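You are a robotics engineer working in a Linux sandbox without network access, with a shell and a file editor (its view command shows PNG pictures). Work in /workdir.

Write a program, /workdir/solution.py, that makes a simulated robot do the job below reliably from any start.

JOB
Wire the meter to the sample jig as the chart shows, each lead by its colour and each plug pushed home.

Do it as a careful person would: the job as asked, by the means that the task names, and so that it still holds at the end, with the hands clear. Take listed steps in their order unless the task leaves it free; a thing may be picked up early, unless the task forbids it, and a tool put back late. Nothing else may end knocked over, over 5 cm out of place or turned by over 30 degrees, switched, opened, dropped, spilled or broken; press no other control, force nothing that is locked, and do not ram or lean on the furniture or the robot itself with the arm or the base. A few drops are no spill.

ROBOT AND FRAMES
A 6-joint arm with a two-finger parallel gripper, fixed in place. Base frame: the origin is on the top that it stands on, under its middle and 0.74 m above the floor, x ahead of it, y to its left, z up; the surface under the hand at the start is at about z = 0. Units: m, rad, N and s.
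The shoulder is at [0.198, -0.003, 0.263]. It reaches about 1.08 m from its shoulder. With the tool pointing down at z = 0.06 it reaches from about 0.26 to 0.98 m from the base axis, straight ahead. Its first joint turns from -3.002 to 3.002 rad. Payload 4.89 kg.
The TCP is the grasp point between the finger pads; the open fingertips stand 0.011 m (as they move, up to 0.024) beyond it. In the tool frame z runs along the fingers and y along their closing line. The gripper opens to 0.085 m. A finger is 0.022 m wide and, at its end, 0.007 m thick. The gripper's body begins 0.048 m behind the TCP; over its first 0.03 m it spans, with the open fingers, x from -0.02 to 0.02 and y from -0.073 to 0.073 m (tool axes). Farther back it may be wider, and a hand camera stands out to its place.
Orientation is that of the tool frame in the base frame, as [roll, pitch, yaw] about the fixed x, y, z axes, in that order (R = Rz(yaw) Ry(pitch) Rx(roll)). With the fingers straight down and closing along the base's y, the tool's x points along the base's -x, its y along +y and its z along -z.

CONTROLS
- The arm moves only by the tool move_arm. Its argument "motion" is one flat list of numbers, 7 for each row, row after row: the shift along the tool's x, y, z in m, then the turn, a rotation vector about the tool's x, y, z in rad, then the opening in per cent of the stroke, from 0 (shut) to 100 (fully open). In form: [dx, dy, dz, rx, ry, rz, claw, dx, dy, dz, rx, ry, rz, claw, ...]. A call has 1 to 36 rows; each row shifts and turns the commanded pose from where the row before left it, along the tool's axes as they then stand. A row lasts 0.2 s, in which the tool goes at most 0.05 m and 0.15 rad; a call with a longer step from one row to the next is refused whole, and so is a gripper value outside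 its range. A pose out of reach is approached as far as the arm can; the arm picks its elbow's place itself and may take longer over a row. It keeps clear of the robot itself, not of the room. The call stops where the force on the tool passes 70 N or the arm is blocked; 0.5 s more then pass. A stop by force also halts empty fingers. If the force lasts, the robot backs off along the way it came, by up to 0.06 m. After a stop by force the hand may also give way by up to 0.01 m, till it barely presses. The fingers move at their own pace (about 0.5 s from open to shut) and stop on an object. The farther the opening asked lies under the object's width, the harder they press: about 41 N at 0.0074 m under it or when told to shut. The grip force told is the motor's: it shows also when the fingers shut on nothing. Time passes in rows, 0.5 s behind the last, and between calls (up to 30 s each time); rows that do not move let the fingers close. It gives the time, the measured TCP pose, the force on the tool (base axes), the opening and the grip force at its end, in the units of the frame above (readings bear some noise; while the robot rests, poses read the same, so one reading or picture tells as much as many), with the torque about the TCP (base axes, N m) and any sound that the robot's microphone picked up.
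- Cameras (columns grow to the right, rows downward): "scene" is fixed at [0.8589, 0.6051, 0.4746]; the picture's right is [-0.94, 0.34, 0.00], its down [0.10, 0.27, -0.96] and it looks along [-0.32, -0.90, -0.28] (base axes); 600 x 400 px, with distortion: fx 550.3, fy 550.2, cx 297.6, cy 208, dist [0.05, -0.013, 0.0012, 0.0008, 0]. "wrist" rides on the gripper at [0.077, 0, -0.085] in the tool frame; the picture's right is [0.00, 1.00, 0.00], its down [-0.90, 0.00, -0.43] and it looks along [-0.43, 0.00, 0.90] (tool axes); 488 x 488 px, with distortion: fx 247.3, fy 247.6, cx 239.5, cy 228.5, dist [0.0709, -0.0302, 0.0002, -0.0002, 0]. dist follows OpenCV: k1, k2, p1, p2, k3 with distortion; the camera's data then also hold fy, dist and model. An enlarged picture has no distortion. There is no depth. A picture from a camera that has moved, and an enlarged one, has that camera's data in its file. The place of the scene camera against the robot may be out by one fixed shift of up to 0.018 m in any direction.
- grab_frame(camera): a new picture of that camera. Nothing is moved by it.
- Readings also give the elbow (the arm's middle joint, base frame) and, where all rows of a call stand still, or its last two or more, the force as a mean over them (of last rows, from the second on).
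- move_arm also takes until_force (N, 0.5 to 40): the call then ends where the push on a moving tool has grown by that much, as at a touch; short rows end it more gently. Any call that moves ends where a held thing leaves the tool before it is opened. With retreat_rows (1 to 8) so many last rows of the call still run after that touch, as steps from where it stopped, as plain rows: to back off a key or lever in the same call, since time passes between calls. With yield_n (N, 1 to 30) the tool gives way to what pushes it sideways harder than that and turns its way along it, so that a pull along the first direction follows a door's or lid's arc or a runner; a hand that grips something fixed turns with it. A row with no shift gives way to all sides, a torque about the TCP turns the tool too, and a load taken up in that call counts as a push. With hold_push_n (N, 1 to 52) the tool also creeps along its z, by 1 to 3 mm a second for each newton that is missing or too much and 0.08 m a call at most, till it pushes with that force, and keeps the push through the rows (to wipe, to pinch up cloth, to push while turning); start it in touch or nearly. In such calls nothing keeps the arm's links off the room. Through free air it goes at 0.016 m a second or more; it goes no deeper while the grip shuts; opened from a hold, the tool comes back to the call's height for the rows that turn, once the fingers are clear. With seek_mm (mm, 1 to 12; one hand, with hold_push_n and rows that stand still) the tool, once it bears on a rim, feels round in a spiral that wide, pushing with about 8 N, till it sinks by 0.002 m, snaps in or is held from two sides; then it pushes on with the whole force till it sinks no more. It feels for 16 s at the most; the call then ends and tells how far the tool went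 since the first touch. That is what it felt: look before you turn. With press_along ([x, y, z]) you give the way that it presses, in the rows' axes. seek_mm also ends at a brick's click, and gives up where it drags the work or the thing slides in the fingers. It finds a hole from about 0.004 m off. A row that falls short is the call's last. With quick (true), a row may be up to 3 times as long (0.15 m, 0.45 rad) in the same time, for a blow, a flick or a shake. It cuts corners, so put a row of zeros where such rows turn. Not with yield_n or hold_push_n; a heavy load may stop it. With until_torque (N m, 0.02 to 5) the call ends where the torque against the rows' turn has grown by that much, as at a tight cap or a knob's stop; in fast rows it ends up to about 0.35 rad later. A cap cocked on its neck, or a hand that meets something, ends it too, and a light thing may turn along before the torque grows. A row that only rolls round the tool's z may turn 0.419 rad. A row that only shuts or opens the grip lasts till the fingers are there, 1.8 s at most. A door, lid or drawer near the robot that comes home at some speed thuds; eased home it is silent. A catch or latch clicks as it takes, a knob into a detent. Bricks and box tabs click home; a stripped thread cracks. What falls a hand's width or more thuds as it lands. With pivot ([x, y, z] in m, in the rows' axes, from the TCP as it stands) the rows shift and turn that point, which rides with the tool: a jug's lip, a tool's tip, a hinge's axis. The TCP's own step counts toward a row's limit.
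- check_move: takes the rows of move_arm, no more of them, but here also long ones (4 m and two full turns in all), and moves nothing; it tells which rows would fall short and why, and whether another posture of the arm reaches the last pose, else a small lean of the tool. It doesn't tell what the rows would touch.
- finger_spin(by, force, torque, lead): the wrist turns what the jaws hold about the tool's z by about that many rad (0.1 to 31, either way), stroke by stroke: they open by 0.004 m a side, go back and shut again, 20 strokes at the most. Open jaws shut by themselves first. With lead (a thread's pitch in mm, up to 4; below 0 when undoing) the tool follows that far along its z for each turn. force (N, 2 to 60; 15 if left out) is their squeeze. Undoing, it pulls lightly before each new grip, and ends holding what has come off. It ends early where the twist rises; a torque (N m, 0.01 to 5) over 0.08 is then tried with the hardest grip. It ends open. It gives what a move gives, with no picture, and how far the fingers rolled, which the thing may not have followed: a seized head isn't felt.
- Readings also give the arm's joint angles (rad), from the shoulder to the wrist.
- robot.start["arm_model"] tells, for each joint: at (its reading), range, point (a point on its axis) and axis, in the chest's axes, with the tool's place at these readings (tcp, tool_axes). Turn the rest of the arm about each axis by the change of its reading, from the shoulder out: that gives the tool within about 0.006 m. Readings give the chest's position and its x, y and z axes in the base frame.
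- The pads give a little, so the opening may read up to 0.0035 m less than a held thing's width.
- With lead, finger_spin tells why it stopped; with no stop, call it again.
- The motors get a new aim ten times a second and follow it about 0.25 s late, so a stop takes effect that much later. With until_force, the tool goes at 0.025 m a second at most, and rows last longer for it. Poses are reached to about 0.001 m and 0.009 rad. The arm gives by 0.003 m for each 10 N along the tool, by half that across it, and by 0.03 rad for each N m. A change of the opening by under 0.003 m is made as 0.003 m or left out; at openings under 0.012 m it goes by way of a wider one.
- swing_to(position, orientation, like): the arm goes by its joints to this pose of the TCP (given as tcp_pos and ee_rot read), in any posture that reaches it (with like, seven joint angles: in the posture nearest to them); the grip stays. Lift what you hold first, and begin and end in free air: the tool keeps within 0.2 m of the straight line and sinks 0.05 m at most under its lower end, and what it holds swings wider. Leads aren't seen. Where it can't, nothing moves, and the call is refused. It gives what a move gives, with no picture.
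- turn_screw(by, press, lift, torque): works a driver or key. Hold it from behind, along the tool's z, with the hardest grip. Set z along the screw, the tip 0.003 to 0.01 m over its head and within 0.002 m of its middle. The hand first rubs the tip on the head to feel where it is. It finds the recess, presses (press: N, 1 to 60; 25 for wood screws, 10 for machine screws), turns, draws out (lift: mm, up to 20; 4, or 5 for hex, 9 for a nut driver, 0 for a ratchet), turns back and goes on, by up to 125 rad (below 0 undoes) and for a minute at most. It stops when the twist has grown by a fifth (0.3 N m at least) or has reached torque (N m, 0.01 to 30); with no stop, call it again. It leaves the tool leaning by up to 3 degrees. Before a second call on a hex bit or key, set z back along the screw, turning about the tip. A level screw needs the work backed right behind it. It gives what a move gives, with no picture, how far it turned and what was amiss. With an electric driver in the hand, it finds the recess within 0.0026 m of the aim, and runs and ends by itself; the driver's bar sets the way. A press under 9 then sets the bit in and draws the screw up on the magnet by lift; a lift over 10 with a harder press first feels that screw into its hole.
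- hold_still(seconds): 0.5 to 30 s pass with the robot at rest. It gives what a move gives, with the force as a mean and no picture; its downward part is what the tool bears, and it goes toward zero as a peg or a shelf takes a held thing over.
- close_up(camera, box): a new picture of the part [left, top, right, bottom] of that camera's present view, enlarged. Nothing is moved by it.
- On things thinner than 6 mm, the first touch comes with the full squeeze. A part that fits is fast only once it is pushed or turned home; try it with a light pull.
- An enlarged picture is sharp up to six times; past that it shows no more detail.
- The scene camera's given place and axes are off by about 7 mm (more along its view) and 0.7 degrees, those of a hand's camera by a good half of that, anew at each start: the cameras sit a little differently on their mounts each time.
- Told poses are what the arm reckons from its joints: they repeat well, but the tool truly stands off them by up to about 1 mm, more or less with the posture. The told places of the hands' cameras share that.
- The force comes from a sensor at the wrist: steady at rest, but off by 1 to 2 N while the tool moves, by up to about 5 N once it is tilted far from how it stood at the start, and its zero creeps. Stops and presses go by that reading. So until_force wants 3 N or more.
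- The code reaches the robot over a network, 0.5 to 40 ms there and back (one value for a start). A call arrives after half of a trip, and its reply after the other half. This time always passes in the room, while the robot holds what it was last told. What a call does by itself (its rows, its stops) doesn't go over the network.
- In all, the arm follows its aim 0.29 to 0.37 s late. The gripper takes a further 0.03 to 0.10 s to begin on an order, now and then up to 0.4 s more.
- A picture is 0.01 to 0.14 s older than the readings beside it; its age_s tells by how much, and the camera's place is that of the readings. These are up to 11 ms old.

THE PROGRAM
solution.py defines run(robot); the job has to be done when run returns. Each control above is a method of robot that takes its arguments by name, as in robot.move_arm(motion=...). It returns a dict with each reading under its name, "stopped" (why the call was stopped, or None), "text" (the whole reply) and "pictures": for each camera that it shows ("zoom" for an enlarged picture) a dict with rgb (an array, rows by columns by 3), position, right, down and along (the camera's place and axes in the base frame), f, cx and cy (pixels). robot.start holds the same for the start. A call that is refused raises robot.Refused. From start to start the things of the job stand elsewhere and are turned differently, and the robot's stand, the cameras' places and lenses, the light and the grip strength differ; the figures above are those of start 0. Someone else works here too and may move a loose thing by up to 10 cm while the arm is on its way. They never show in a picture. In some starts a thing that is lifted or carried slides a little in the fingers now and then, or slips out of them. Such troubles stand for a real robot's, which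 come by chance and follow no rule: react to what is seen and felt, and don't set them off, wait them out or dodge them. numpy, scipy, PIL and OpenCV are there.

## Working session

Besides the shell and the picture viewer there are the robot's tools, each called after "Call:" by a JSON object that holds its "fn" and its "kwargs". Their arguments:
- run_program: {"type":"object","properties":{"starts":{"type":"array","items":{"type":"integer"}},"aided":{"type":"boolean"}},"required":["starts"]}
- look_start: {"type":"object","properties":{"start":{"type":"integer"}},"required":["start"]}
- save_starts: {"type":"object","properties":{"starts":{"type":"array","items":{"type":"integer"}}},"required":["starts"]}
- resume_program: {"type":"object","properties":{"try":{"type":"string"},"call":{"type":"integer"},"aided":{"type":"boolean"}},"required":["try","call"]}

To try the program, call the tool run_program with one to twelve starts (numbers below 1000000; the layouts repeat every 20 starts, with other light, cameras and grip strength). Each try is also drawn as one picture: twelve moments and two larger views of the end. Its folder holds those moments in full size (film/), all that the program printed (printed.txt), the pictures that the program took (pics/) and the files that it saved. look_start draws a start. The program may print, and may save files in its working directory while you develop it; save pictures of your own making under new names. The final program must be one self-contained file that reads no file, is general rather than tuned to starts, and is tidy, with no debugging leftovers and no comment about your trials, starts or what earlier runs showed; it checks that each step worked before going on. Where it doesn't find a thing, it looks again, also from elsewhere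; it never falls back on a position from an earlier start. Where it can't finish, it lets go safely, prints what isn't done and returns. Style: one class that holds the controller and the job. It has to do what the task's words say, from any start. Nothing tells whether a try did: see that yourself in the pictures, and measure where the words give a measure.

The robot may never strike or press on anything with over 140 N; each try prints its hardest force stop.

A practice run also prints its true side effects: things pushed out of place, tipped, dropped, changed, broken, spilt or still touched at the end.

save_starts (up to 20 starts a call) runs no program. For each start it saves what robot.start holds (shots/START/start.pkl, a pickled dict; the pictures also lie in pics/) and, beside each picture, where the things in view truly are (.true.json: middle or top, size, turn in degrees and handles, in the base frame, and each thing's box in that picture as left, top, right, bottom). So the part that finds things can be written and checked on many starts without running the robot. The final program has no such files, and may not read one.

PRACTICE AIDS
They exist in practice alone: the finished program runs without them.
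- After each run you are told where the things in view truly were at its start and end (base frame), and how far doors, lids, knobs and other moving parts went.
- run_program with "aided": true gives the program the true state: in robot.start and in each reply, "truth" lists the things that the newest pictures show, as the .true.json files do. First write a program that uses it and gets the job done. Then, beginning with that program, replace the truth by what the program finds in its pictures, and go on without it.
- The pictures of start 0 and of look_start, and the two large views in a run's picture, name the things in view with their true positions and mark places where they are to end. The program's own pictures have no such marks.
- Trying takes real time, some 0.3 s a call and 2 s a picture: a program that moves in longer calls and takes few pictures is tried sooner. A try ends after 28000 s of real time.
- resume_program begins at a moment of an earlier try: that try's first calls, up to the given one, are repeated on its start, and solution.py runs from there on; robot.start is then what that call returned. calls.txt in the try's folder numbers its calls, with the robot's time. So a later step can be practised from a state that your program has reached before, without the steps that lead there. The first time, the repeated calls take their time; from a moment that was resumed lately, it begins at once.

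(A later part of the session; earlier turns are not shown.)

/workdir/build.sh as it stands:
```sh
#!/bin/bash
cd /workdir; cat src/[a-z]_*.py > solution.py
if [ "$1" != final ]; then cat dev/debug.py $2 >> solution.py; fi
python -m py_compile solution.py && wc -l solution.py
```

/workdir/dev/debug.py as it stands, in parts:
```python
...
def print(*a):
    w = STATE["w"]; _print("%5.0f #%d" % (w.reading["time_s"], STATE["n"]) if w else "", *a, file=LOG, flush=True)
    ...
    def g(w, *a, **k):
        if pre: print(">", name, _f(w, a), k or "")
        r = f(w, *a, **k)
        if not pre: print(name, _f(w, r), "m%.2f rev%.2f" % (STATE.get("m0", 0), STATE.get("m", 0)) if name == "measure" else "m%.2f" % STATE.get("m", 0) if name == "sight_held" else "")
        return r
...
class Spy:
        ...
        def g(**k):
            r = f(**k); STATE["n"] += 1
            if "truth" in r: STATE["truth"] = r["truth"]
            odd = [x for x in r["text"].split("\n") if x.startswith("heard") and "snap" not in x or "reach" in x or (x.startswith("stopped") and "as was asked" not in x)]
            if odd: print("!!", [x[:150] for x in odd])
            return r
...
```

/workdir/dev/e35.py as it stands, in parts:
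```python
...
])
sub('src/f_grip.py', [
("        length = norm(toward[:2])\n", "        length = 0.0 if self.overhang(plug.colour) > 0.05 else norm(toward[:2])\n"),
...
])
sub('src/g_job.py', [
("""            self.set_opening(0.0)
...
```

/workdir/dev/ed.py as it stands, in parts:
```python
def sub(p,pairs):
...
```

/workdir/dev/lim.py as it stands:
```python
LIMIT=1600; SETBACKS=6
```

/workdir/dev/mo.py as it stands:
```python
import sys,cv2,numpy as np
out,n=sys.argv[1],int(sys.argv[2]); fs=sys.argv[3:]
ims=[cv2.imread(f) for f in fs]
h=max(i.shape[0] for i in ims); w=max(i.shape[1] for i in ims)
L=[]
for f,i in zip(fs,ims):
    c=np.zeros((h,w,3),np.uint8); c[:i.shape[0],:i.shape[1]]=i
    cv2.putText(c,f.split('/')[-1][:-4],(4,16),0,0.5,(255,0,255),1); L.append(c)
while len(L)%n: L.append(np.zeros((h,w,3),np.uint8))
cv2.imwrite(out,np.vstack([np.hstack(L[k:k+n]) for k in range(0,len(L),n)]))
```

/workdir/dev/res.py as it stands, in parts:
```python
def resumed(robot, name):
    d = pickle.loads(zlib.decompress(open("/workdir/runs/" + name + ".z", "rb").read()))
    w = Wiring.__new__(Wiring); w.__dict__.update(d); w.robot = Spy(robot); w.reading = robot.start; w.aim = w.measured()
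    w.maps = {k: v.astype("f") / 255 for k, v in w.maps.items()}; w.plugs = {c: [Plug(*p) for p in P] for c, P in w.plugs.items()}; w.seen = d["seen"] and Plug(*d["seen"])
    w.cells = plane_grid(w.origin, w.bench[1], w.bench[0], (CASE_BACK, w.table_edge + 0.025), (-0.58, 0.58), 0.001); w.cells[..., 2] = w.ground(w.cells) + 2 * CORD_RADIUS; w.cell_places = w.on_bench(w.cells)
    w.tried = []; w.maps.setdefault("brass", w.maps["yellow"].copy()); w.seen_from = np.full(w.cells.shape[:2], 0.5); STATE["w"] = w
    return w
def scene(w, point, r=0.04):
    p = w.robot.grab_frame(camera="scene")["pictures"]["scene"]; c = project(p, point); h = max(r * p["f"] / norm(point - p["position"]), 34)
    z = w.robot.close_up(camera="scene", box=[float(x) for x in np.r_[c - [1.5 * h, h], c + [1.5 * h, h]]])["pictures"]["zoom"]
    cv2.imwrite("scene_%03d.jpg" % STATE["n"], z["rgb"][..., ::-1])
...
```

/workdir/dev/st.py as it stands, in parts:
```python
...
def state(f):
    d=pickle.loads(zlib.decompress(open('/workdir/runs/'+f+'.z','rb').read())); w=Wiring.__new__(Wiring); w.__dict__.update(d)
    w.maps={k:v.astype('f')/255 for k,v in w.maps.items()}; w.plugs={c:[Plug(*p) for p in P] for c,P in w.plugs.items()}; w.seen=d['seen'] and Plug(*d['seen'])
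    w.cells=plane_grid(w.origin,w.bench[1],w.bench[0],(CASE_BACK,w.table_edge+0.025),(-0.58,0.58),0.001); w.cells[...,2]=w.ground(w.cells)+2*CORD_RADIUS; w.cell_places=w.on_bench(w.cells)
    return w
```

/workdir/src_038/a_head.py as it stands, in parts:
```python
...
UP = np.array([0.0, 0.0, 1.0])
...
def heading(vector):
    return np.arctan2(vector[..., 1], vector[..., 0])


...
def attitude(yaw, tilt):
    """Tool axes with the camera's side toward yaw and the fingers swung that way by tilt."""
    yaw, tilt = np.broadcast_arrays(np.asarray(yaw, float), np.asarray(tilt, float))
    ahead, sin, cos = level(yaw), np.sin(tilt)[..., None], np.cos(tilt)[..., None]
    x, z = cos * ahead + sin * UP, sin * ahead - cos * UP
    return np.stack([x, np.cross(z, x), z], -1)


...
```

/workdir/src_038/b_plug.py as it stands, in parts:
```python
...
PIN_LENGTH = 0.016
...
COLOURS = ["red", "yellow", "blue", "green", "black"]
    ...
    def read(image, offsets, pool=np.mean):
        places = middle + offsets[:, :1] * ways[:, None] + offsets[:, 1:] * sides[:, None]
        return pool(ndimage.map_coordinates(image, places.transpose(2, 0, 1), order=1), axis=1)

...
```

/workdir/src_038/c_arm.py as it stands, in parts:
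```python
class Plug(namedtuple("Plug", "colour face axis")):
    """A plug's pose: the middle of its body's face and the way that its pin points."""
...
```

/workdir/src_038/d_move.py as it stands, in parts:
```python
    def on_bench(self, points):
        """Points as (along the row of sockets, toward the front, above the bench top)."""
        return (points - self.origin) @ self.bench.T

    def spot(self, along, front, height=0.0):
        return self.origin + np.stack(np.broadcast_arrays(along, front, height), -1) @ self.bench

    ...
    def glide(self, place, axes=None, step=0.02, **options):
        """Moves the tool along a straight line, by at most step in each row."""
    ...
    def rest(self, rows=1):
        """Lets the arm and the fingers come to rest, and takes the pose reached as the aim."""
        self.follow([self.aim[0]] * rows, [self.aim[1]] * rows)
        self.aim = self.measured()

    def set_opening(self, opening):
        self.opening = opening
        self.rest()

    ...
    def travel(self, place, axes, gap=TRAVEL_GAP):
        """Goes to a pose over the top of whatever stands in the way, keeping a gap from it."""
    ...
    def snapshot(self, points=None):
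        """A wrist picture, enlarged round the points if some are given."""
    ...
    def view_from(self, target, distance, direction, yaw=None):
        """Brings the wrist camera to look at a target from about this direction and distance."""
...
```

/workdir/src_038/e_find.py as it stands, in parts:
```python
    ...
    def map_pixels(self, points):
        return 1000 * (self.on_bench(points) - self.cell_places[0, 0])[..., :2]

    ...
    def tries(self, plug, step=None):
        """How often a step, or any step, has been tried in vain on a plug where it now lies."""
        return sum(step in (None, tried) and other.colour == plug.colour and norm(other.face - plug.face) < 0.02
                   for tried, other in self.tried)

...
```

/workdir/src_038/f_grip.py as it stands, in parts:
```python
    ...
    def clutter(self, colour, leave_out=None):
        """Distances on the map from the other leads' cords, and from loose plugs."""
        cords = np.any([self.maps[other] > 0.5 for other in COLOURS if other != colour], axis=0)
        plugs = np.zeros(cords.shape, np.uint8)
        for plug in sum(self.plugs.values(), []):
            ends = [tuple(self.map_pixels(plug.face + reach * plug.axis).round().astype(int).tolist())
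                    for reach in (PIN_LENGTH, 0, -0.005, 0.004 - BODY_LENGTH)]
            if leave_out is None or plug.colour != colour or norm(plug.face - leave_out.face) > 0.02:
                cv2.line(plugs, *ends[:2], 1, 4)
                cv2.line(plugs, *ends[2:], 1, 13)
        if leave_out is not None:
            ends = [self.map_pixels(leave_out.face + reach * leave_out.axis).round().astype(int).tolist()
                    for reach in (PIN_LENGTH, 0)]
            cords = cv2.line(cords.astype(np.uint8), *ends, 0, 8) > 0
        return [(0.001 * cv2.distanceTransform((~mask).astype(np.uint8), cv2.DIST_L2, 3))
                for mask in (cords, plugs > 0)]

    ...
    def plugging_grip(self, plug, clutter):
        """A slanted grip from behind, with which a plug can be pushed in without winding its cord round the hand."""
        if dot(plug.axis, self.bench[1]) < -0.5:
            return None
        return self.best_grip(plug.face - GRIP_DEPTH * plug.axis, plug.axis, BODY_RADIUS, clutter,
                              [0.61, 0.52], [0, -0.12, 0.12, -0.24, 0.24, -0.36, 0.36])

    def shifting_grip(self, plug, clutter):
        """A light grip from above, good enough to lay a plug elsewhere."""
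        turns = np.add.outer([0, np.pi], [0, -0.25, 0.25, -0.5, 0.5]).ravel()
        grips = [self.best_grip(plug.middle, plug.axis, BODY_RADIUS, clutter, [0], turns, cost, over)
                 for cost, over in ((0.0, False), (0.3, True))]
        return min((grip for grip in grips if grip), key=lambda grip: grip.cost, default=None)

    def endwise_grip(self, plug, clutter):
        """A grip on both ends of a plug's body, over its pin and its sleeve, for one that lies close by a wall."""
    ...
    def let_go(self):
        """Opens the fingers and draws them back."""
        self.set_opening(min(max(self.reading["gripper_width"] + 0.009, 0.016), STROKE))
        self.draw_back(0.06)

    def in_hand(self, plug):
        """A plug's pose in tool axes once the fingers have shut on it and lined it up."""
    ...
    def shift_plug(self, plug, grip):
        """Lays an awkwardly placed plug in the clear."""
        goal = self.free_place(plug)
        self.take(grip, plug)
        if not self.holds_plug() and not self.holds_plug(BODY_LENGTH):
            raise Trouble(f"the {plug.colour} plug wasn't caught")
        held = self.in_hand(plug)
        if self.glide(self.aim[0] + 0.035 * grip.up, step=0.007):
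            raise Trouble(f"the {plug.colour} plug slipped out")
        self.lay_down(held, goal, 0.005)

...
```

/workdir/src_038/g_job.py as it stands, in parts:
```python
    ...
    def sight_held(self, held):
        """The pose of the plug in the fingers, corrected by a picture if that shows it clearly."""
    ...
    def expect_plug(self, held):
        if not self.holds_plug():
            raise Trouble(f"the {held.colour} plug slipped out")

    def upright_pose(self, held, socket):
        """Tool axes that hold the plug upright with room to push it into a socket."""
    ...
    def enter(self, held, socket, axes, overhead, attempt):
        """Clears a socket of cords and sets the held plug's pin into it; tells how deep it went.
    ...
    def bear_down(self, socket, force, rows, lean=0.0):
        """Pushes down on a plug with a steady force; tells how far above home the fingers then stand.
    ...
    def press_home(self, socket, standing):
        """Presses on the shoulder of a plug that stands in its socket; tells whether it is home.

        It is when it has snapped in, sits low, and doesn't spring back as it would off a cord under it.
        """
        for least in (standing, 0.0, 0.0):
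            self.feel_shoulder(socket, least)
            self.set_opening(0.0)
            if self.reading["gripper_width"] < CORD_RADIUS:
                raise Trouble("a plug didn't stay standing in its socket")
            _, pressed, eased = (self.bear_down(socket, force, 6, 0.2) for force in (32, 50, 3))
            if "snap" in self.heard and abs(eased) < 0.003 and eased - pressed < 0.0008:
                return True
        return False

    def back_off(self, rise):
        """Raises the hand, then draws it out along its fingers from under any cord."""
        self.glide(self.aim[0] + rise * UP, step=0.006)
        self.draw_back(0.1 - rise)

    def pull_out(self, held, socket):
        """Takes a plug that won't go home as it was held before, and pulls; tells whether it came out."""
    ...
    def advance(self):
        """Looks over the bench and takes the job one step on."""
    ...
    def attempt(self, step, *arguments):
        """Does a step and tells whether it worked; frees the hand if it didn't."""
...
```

View /tmp/m.png

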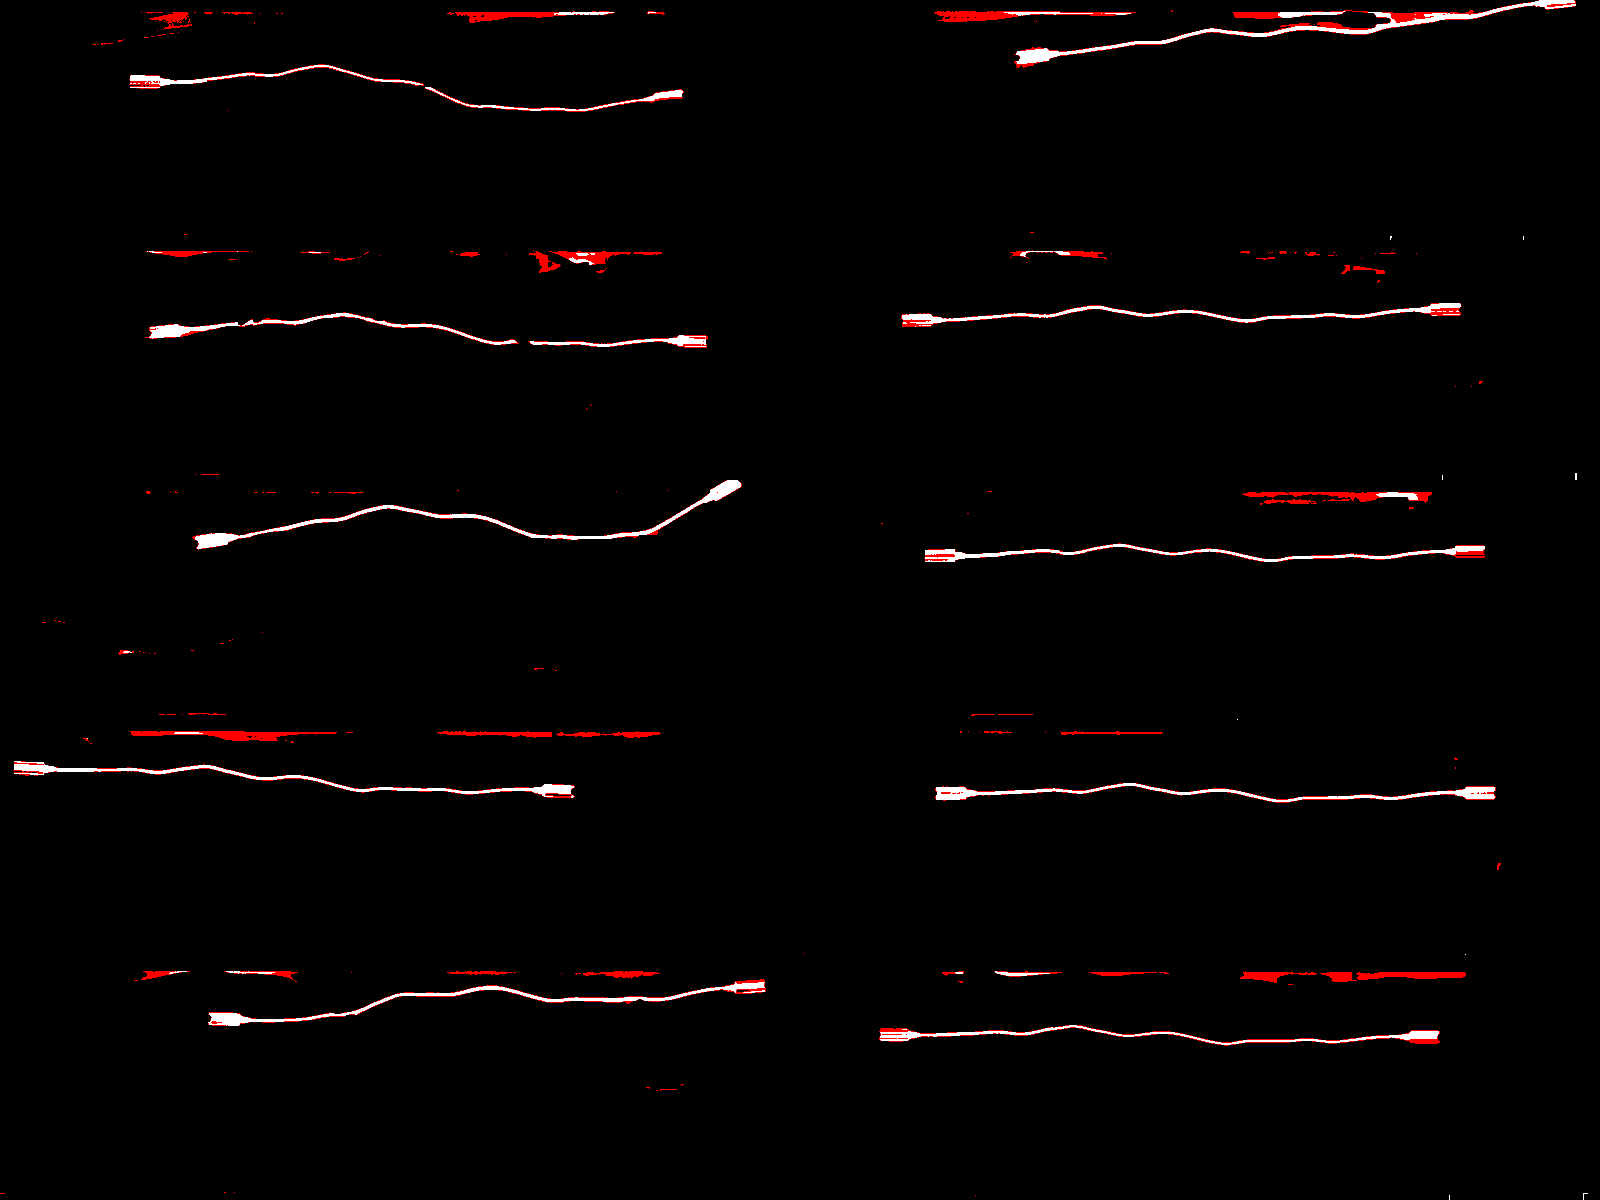

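```bash
cd /workdir/dev && cat > e40.py <<'E'
from ed import sub
sub('src/f_grip.py',[
('''        cords = np.any([self.maps[other] > 0.5 for other in COLOURS if other != colour], axis=0)
''','''        least = dict.fromkeys(COLOURS, 0.5) | {"black": 0.9}  # shadows look half black
        cords = np.any([self.maps[other] > least[other] for other in COLOURS if other != colour], axis=0)
'''),
('''        """Lays an awkwardly placed plug in the clear."""
''','''        """Lays an awkwardly placed plug in the clear, or slides it there if the grip on its ends won't lift it."""
'''),
('''        held = self.in_hand(plug)
        if self.glide(self.aim[0] + 0.035''','''        if grip.shut and self.tries(plug, self.endwise_grip) > 1:
            self.glide(self.aim[0] + goal.middle - plug.middle, step=0.004, until_force=6)
            return self.let_go()
        held = self.in_hand(plug)
        if self.glide(self.aim[0] + 0.035'''),
])
sub('src/g_job.py',[
('''            if "snap" in self.heard and abs(eased) < 0.003 and eased - pressed < 0.0008:
                return True
        return False
''','''            if eased - pressed > 0.0008:
                break
            if "snap" in self.heard and abs(eased) < 0.003:
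                return True
        return False
'''),
])
E
python e40.py; cd ..; python --version; cat > dev/t45.py <<'E'
exec(open('/workdir/dev/st.py').read())
files=sorted(glob.glob('/workdir/runs/03[18]_start*/state_*.z'))
for f in files:
    n=f[len('/workdir/runs/'):-2]
    w=state(n); w.tried=[]; p=w.seen
    if not p or p.colour=='black' : continue
    new=w.clutter(p.colour,p); w.maps['black']=w.maps['black']*1.8; old=w.clutter(p.colour,p)
    x,y=w.map_pixels(p.middle).round().astype(int)
    if np.allclose(new[0][y-25:y+25,x-30:x+30]<0.004,old[0][y-25:y+25,x-30:x+30]<0.004): continue
    r=[[g and round(g.cost,2) for g in (w.plugging_grip(p,c),w.shifting_grip(p,c))] for c in (old,new)]
    if [g is None for g in r[0]]!=[g is None for g in r[1]]: print(n,p.colour,(w.on_bench(p.face)*1000).round(),*r)
E
timeout 570 python dev/t45.py
```

```text
Python 3.13.15
031_start83/state_535 green [-239.   71.    6.] [None, None] [np.float64(1.12), np.float64(0.54)]
031_start84/state_228 yellow [-146.   71.    6.] [None, None] [np.float64(0.63), np.float64(0.57)]
031_start84/state_259 yellow [-143.   72.    6.] [None, None] [np.float64(0.54), np.float64(0.54)]
038_start101/state_283 green [273.  78.   6.] [np.float64(1.32), None] [np.float64(0.54), np.float64(0.54)]
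038_start104/state_219 yellow [-144.   70.    6.] [None, None] [np.float64(0.63), np.float64(0.62)]
038_start111/state_597 green [180.  78.   6.] [np.float64(1.59), None] [np.float64(0.54), np.float64(0.54)]
038_start115/state_527 green [254.  78.   6.] [np.float64(1.59), None] [np.float64(0.63), np.float64(0.54)]
038_start142/state_663 green [-193.   86.    6.] [None, None] [np.float64(0.63), np.float64(0.27)]
038_start142/state_694 green [-194.   86.    6.] [None, None] [np.float64(0.63), np.float64(0.27)]
038_start142/state_725 green [-195.   86.    6.] [None, None] [np.float64(0.63), np.float64(0.27)]
038_start142/state_756 green [-194.   85.    6.] [None, None] [np.float64(0.63), np.float64(0.27)]
038_start142/state_787 green [-195.   85.    6.] [None, None] [np.float64(0.63), np.float64(0.27)]
038_start142/state_818 green [-194.   85.    6.] [None, None] [np.float64(0.63), np.float64(0.27)]
038_start142/state_849 green [-195.   84.    6.] [None, None] [np.float64(0.63), np.float64(0.27)]
```

```bash
cd /workdir/dev && cat > e41.py <<'E'
from ed import sub
sub('src/g_job.py',[
('''            _, pressed, eased = (self.bear_down(socket, force, 6, 0.2) for force in (32, 50, 3))
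            if eased - pressed > 0.0008:
''','''            _, pressed = (self.bear_down(socket, force, 6, 0.2) for force in (32, 50))
            jolted = self.reading["stopped"]
            eased = self.bear_down(socket, 3, 6, 0.2)
            if jolted or eased - pressed > 0.0008:
'''),
])
E
python e41.py; cd ..; cat > dev/x8.py <<'E'
def experiment(robot):
    w = resumed(robot, "038_start104/state_712"); w.opening = 0.021
    p = w.seen; w.measure = lambda plug: p
    w.attempt(w.deal_with, p, 7); del w.measure
    scene(w, w.sockets[7] + 0.02 * UP, 0.06)
    for _ in range(4):
        if len(w.seated) < 10: w.advance()
    w.view_from(w.spot(0, 0.15), 0.45, UP, heading(-w.bench[1]))
    _print("seated", len(w.seated), w.doubtful, w.setbacks)
E
./build.sh dev "dev/lim.py dev/res.py dev/x8.py"; sed -n 710,714p runs/038_start104/calls.txt
```

```text
1719 solution.py
710 1063.0 s move_arm
711 1063.9 s move_arm
712 1063.9 s close_up
713 1066.3 s move_arm
714 1067.1 s move_arm
```

Call:
{"fn": "resume_program", "kwargs": {"try": "038_start104", "call": 712}}

```text
start 104: the program ran to its end; ended at 1132 s after 46 calls; force stops 0; side effects: none; picture: runs/039_start104/film.png
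truly, at the start (base frame, m): red lead middle [0.559, -0.532, 0.003]; red plug middle [0.542, -0.799, 0.007], turned -12.0 degrees; red plug middle [0.575, -0.264, 0.007], turned -119.0 degrees; yellow lead middle [0.396, -0.395, 0.026]; yellow plug middle [0.434, -0.637, 0.006], turned 31.0 degrees; yellow plug middle [0.435, -0.143, 0.006], turned -2.0 degrees; blue lead middle [0.404, -0.549, 0.004]; blue plug middle [0.373, -0.81, 0.006], turned -7.0 degrees; blue plug middle [0.52, -0.321, 0.007], turned 132.0 degrees; black lead middle [0.456, -0.472, 0.004]; black plug middle [0.457, -0.738, 0.006], turned 5.0 degrees; black plug middle [0.465, -0.205, 0.006], turned 179.0 degrees; green lead middle [0.443, -0.585, 0.003]; green plug middle [0.487, -0.849, 0.007], turned -163.0 degrees; green plug middle [0.395, -0.322, 0.007], turned -170.0 degrees; wiring chart middle [0.037, -0.607, 0.133], turned 101.0 degrees
truly, at the end (base frame, m): red lead middle [0.26, -0.605, 0.109]; red plug middle [0.33, -0.74, 0.062], turned -124.0 degrees; red plug middle [0.33, -0.44, 0.062], turned -5.0 degrees; yellow lead middle [0.325, -0.502, 0.074]; yellow plug middle [0.33, -0.695, 0.062], turned -81.0 degrees; yellow plug middle [0.33, -0.395, 0.062], turned -11.0 degrees; blue lead middle [0.313, -0.484, 0.089]; blue plug middle [0.33, -0.65, 0.062], turned 170.0 degrees; blue plug middle [0.33, -0.305, 0.062], turned 36.0 degrees; black lead middle [0.326, -0.446, 0.103]; black plug middle [0.33, -0.605, 0.062], turned -118.0 degrees; black plug middle [0.33, -0.26, 0.062], turned 6.0 degrees; green lead middle [0.351, -0.509, 0.075]; green plug middle [0.33, -0.56, 0.062], turned 180.0 degrees; green plug middle [0.33, -0.35, 0.062], turned -69.0 degrees
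seated 10 set() {'red': 0, 'yellow': 0, 'blue': 0, 'green': 0, 'black': 0}
```

```bash
cd /workdir && cut -c1-160 runs/039_start104/log.txt; cat > dev/x9.py <<'E'
def experiment(robot):
    w = resumed(robot, "038_start104/state_712"); w.opening = 0.0
    t = np.radians(54.8); held = Plug("green", np.array([-0.0116, -0.0008, 0.034]), np.array([-np.sin(t), 0, np.cos(t)]))
    socket = 7; axes = w.upright_pose(held, socket); w.snapshot()
    look = lambda: scene(w, w.sockets[7] + 0.02 * UP, 0.06)
    depth = 0.0106; first = True
    for attempt in range(4):
        if not first:
            w.travel(w.spot(w.on_bench(w.sockets[7])[0] + (0, 0.05, -0.04, 0.025)[attempt], 0.15, 0.13), attitude(heading(-w.bench[1]), 0.3)); w.rest(); w.expect_plug(held)
            held = w.sight_held(held); depth = w.enter(held, socket, w.upright_pose(held, socket), -w.bench[1], attempt)
        first = False; look()
        ok = w.press_home(socket, PIN_LENGTH - depth); print("home", ok); look()
        if ok or not w.pull_out(held, socket): break
    w.set_opening(0.021); w.back_off(0.0)
E
./build.sh dev "dev/lim.py dev/res.py dev/x9.py"
```

```text
 1064 #0 > plug_in (green([219  86   6] h-4 p0), grip(c0.24 [191  88  27] o21.6)) {'socket': 7}
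 1067 #3 top 7 [-0.1 -1. ]
 1077 #9 take 0.0129 
 1077 #9 in_hand held(green f=[-11.9  -0.   33. ] tilt=55.2) 
 1084 #13 sight_held held(green f=[-11.4  -0.5  34.2] tilt=52.9) m0.73
 1086 #16 ring 7 None
 1086 #17 sight_held held(green f=[-11.5  -0.5  33.9] tilt=54.0) m0.74
 1108 #28 sight_held held(green f=[-11.4  -0.9  34. ] tilt=54.1) m0.74
 1113 #31 enter 0.0098 
 1118 #35 press 5 0.0091 7.4 [-0.6, -1.3, 0.9] False
 1121 #37 press 32 0.0073 4.2 [0.1, 4.0, 32.4] False
 1123 #38 press 50 0.0073 -0.1 [-2.2, 6.7, 49.9] True
 1124 #39 press 3 0.0073 -0.2 [-2.5, 0.2, 6.5] True
1724 solution.py
```

Call:
{"fn": "resume_program", "kwargs": {"try": "038_start104", "call": 743}}

```text
start 104: the program ran to its end; ended at 1194 s after 65 calls; force stops 0; side effects: none; picture: runs/040_start104/film.png
truly, at the start (base frame, m): red lead middle [0.559, -0.532, 0.003]; red plug middle [0.542, -0.799, 0.007], turned -12.0 degrees; red plug middle [0.575, -0.264, 0.007], turned -119.0 degrees; yellow lead middle [0.396, -0.395, 0.026]; yellow plug middle [0.434, -0.637, 0.006], turned 31.0 degrees; yellow plug middle [0.435, -0.143, 0.006], turned -2.0 degrees; blue lead middle [0.404, -0.549, 0.004]; blue plug middle [0.373, -0.81, 0.006], turned -7.0 degrees; blue plug middle [0.52, -0.321, 0.007], turned 132.0 degrees; black lead middle [0.456, -0.472, 0.004]; black plug middle [0.457, -0.738, 0.006], turned 5.0 degrees; black plug middle [0.465, -0.205, 0.006], turned 179.0 degrees; green lead middle [0.443, -0.585, 0.003]; green plug middle [0.487, -0.849, 0.007], turned -163.0 degrees; green plug middle [0.395, -0.322, 0.007], turned -170.0 degrees; wiring chart middle [0.037, -0.607, 0.133], turned 101.0 degrees
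truly, at the end (base frame, m): red lead middle [0.26, -0.605, 0.109]; red plug middle [0.33, -0.44, 0.062], turned -5.0 degrees; yellow lead middle [0.321, -0.512, 0.074]; yellow plug middle [0.33, -0.395, 0.062], turned -12.0 degrees; blue lead middle [0.316, -0.48, 0.088]; blue plug middle [0.33, -0.305, 0.062], turned 36.0 degrees; black lead middle [0.329, -0.442, 0.103]; black plug middle [0.33, -0.605, 0.062], turned -118.0 degrees; black plug middle [0.33, -0.26, 0.062], turned 7.0 degrees; green lead middle [0.355, -0.51, 0.073]; green plug middle [0.33, -0.56, 0.062], turned -179.0 degrees; green plug middle [0.33, -0.35, 0.062], turned -69.0 degrees
```

```bash
cd /workdir && cut -c1-160 runs/040_start104/log.txt; python dev/mo.py /tmp/m.jpg 2 runs/040_start104/scene_*.jpg; cat > dev/x10.py <<'E'
def experiment(robot):
    w = resumed(robot, "038_start142/state_663"); w.opening = 0.021
    p = w.seen; w.tried = [(w.endwise_grip, p)] * 2
    w.attempt(w.shift_plug, p, w.endwise_grip(p, w.clutter(p.colour, p)))
    w.tried = []
    for _ in range(4):
        if len(w.seated) < 10: w.advance()
    w.view_from(w.spot(0, 0.15), 0.45, UP, heading(-w.bench[1]))
    _print("seated", len(w.seated), w.doubtful, w.setbacks)
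E
./build.sh dev "dev/lim.py dev/res.py dev/x10.py"
```

```text
 1118 #7 press 5 0.0088 7.1 [-0.7, -1.6, 1.4] True
 1121 #9 press 32 0.0073 4.1 [1.0, 2.6, 31.8] True
 1123 #10 press 50 0.0073 0.8 [-0.9, 4.4, 49.6] True
 1125 #11 press 3 0.0073 3.2 [-3.1, -1.8, 2.7] True
 1125 #11 home False
 1129 #17 press 5 0.0101 3.3 [-1.5, -0.8, 2.1] True
 1136 #23 !! ['heard: pop']
 1145 #29 pull_out True 
 1148 #32 sight_held held(green f=[-12.6  -0.6  34.4] tilt=52.3) m0.70
 1151 #35 ring 7 [ 0.5 -0.9]
 1151 #36 sight_held held(green f=[-12.9  -0.7  34.7] tilt=53.4) m0.71
 1173 #47 sight_held held(green f=[-13.2  -0.6  35.1] tilt=53.6) m0.72
 1178 #50 enter 0.0115 
 1183 #56 press 5 0.0088 6.8 [-1.0, -1.1, 1.1] False
 1186 #58 press 32 0.0073 2.2 [1.2, 4.3, 31.3] True
 1188 #59 press 50 0.0073 0.1 [0.2, 5.3, 49.0] True
 1190 #60 press 3 0.0073 0.2 [-1.2, -0.4, 2.7] True
 1190 #60 home True
1719 solution.py
```

View /tmp/m.jpg

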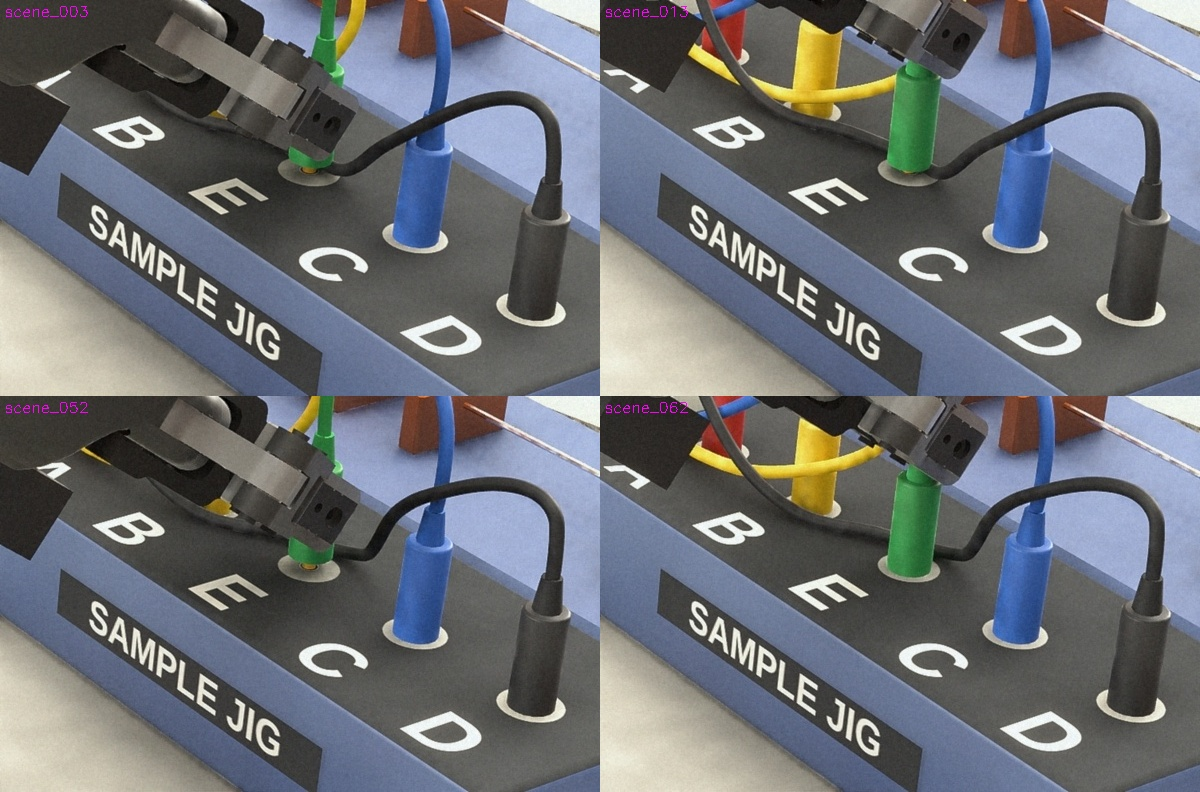

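Call:
{"fn": "resume_program", "kwargs": {"try": "038_start142", "call": 663}}

```text
start 142: the program ran to its end; ended at 1108 s after 67 calls; force stops 0; side effects: none; picture: runs/041_start142/film.png
truly, at the start (base frame, m): red lead middle [0.574, -0.362, 0.003]; red plug middle [0.613, -0.612, 0.006], turned 166.0 degrees; red plug middle [0.522, -0.109, 0.006], turned -1.0 degrees; yellow lead middle [0.567, -0.462, 0.004]; yellow plug middle [0.568, -0.727, 0.006], turned -180.0 degrees; yellow plug middle [0.572, -0.199, 0.006], turned 12.0 degrees; blue lead middle [0.624, -0.506, 0.002]; blue plug middle [0.587, -0.761, 0.006], turned -173.0 degrees; blue plug middle [0.612, -0.272, 0.006], turned 41.0 degrees; black lead middle [0.464, -0.549, 0.003]; black plug middle [0.434, -0.815, 0.007], turned -24.0 degrees; black plug middle [0.494, -0.283, 0.007], turned 178.0 degrees; green lead middle [0.442, -0.401, 0.003]; green plug middle [0.479, -0.664, 0.007], turned -164.0 degrees; green plug middle [0.428, -0.134, 0.006], turned 2.0 degrees
truly, at the end (base frame, m): red lead middle [0.398, -0.525, 0.067]; red plug middle [0.38, -0.69, 0.062], turned 124.0 degrees; red plug middle [0.38, -0.39, 0.062], turned 5.0 degrees; yellow lead middle [0.372, -0.52, 0.084]; yellow plug middle [0.38, -0.645, 0.062], turned -115.0 degrees; yellow plug middle [0.38, -0.345, 0.062], turned -14.0 degrees; blue lead middle [0.316, -0.429, 0.089]; blue plug middle [0.38, -0.6, 0.062], turned 172.0 degrees; blue plug middle [0.38, -0.255, 0.062], turned -9.0 degrees; black lead middle [0.391, -0.407, 0.084]; black plug middle [0.38, -0.555, 0.062], turned -174.0 degrees; black plug middle [0.38, -0.21, 0.062], turned -58.0 degrees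; green lead middle [0.369, -0.387, 0.098]; green plug middle [0.38, -0.51, 0.062], turned 103.0 degrees; green plug middle [0.38, -0.3, 0.062], turned -53.0 degrees
seated 10 set() {'red': 0, 'yellow': 0, 'blue': 0, 'green': 0, 'black': 0}
```

```bash
cd /workdir && cut -c1-160 runs/041_start142/log.txt | head -8; ./build.sh dev dev/lim.py; cp -r src src_042
```

```text
 1001 #0 > shift_plug (green([-193   86    6] h170 p0), grip(c1.00 [-178   84   32] o37.0)) 
 1001 #0 free_place green([-193  115    6] h180 p0) 
 1014 #6 take 0.0300 
 1032 #18 survey {'gre': (1, 0)}
 1032 #18 next_plug (green([-192   89    6] h170 p0), 4) 
 1040 #24 measure green([-193   90    6] h168 p0) m0.68 rev0.49
 1040 #24 > plug_in (green([-193   90    6] h168 p0), grip(c0.54 [-165   88   29] o19.5)) {'socket': 4}
 1043 #27 top 4 None
1692 solution.py
```

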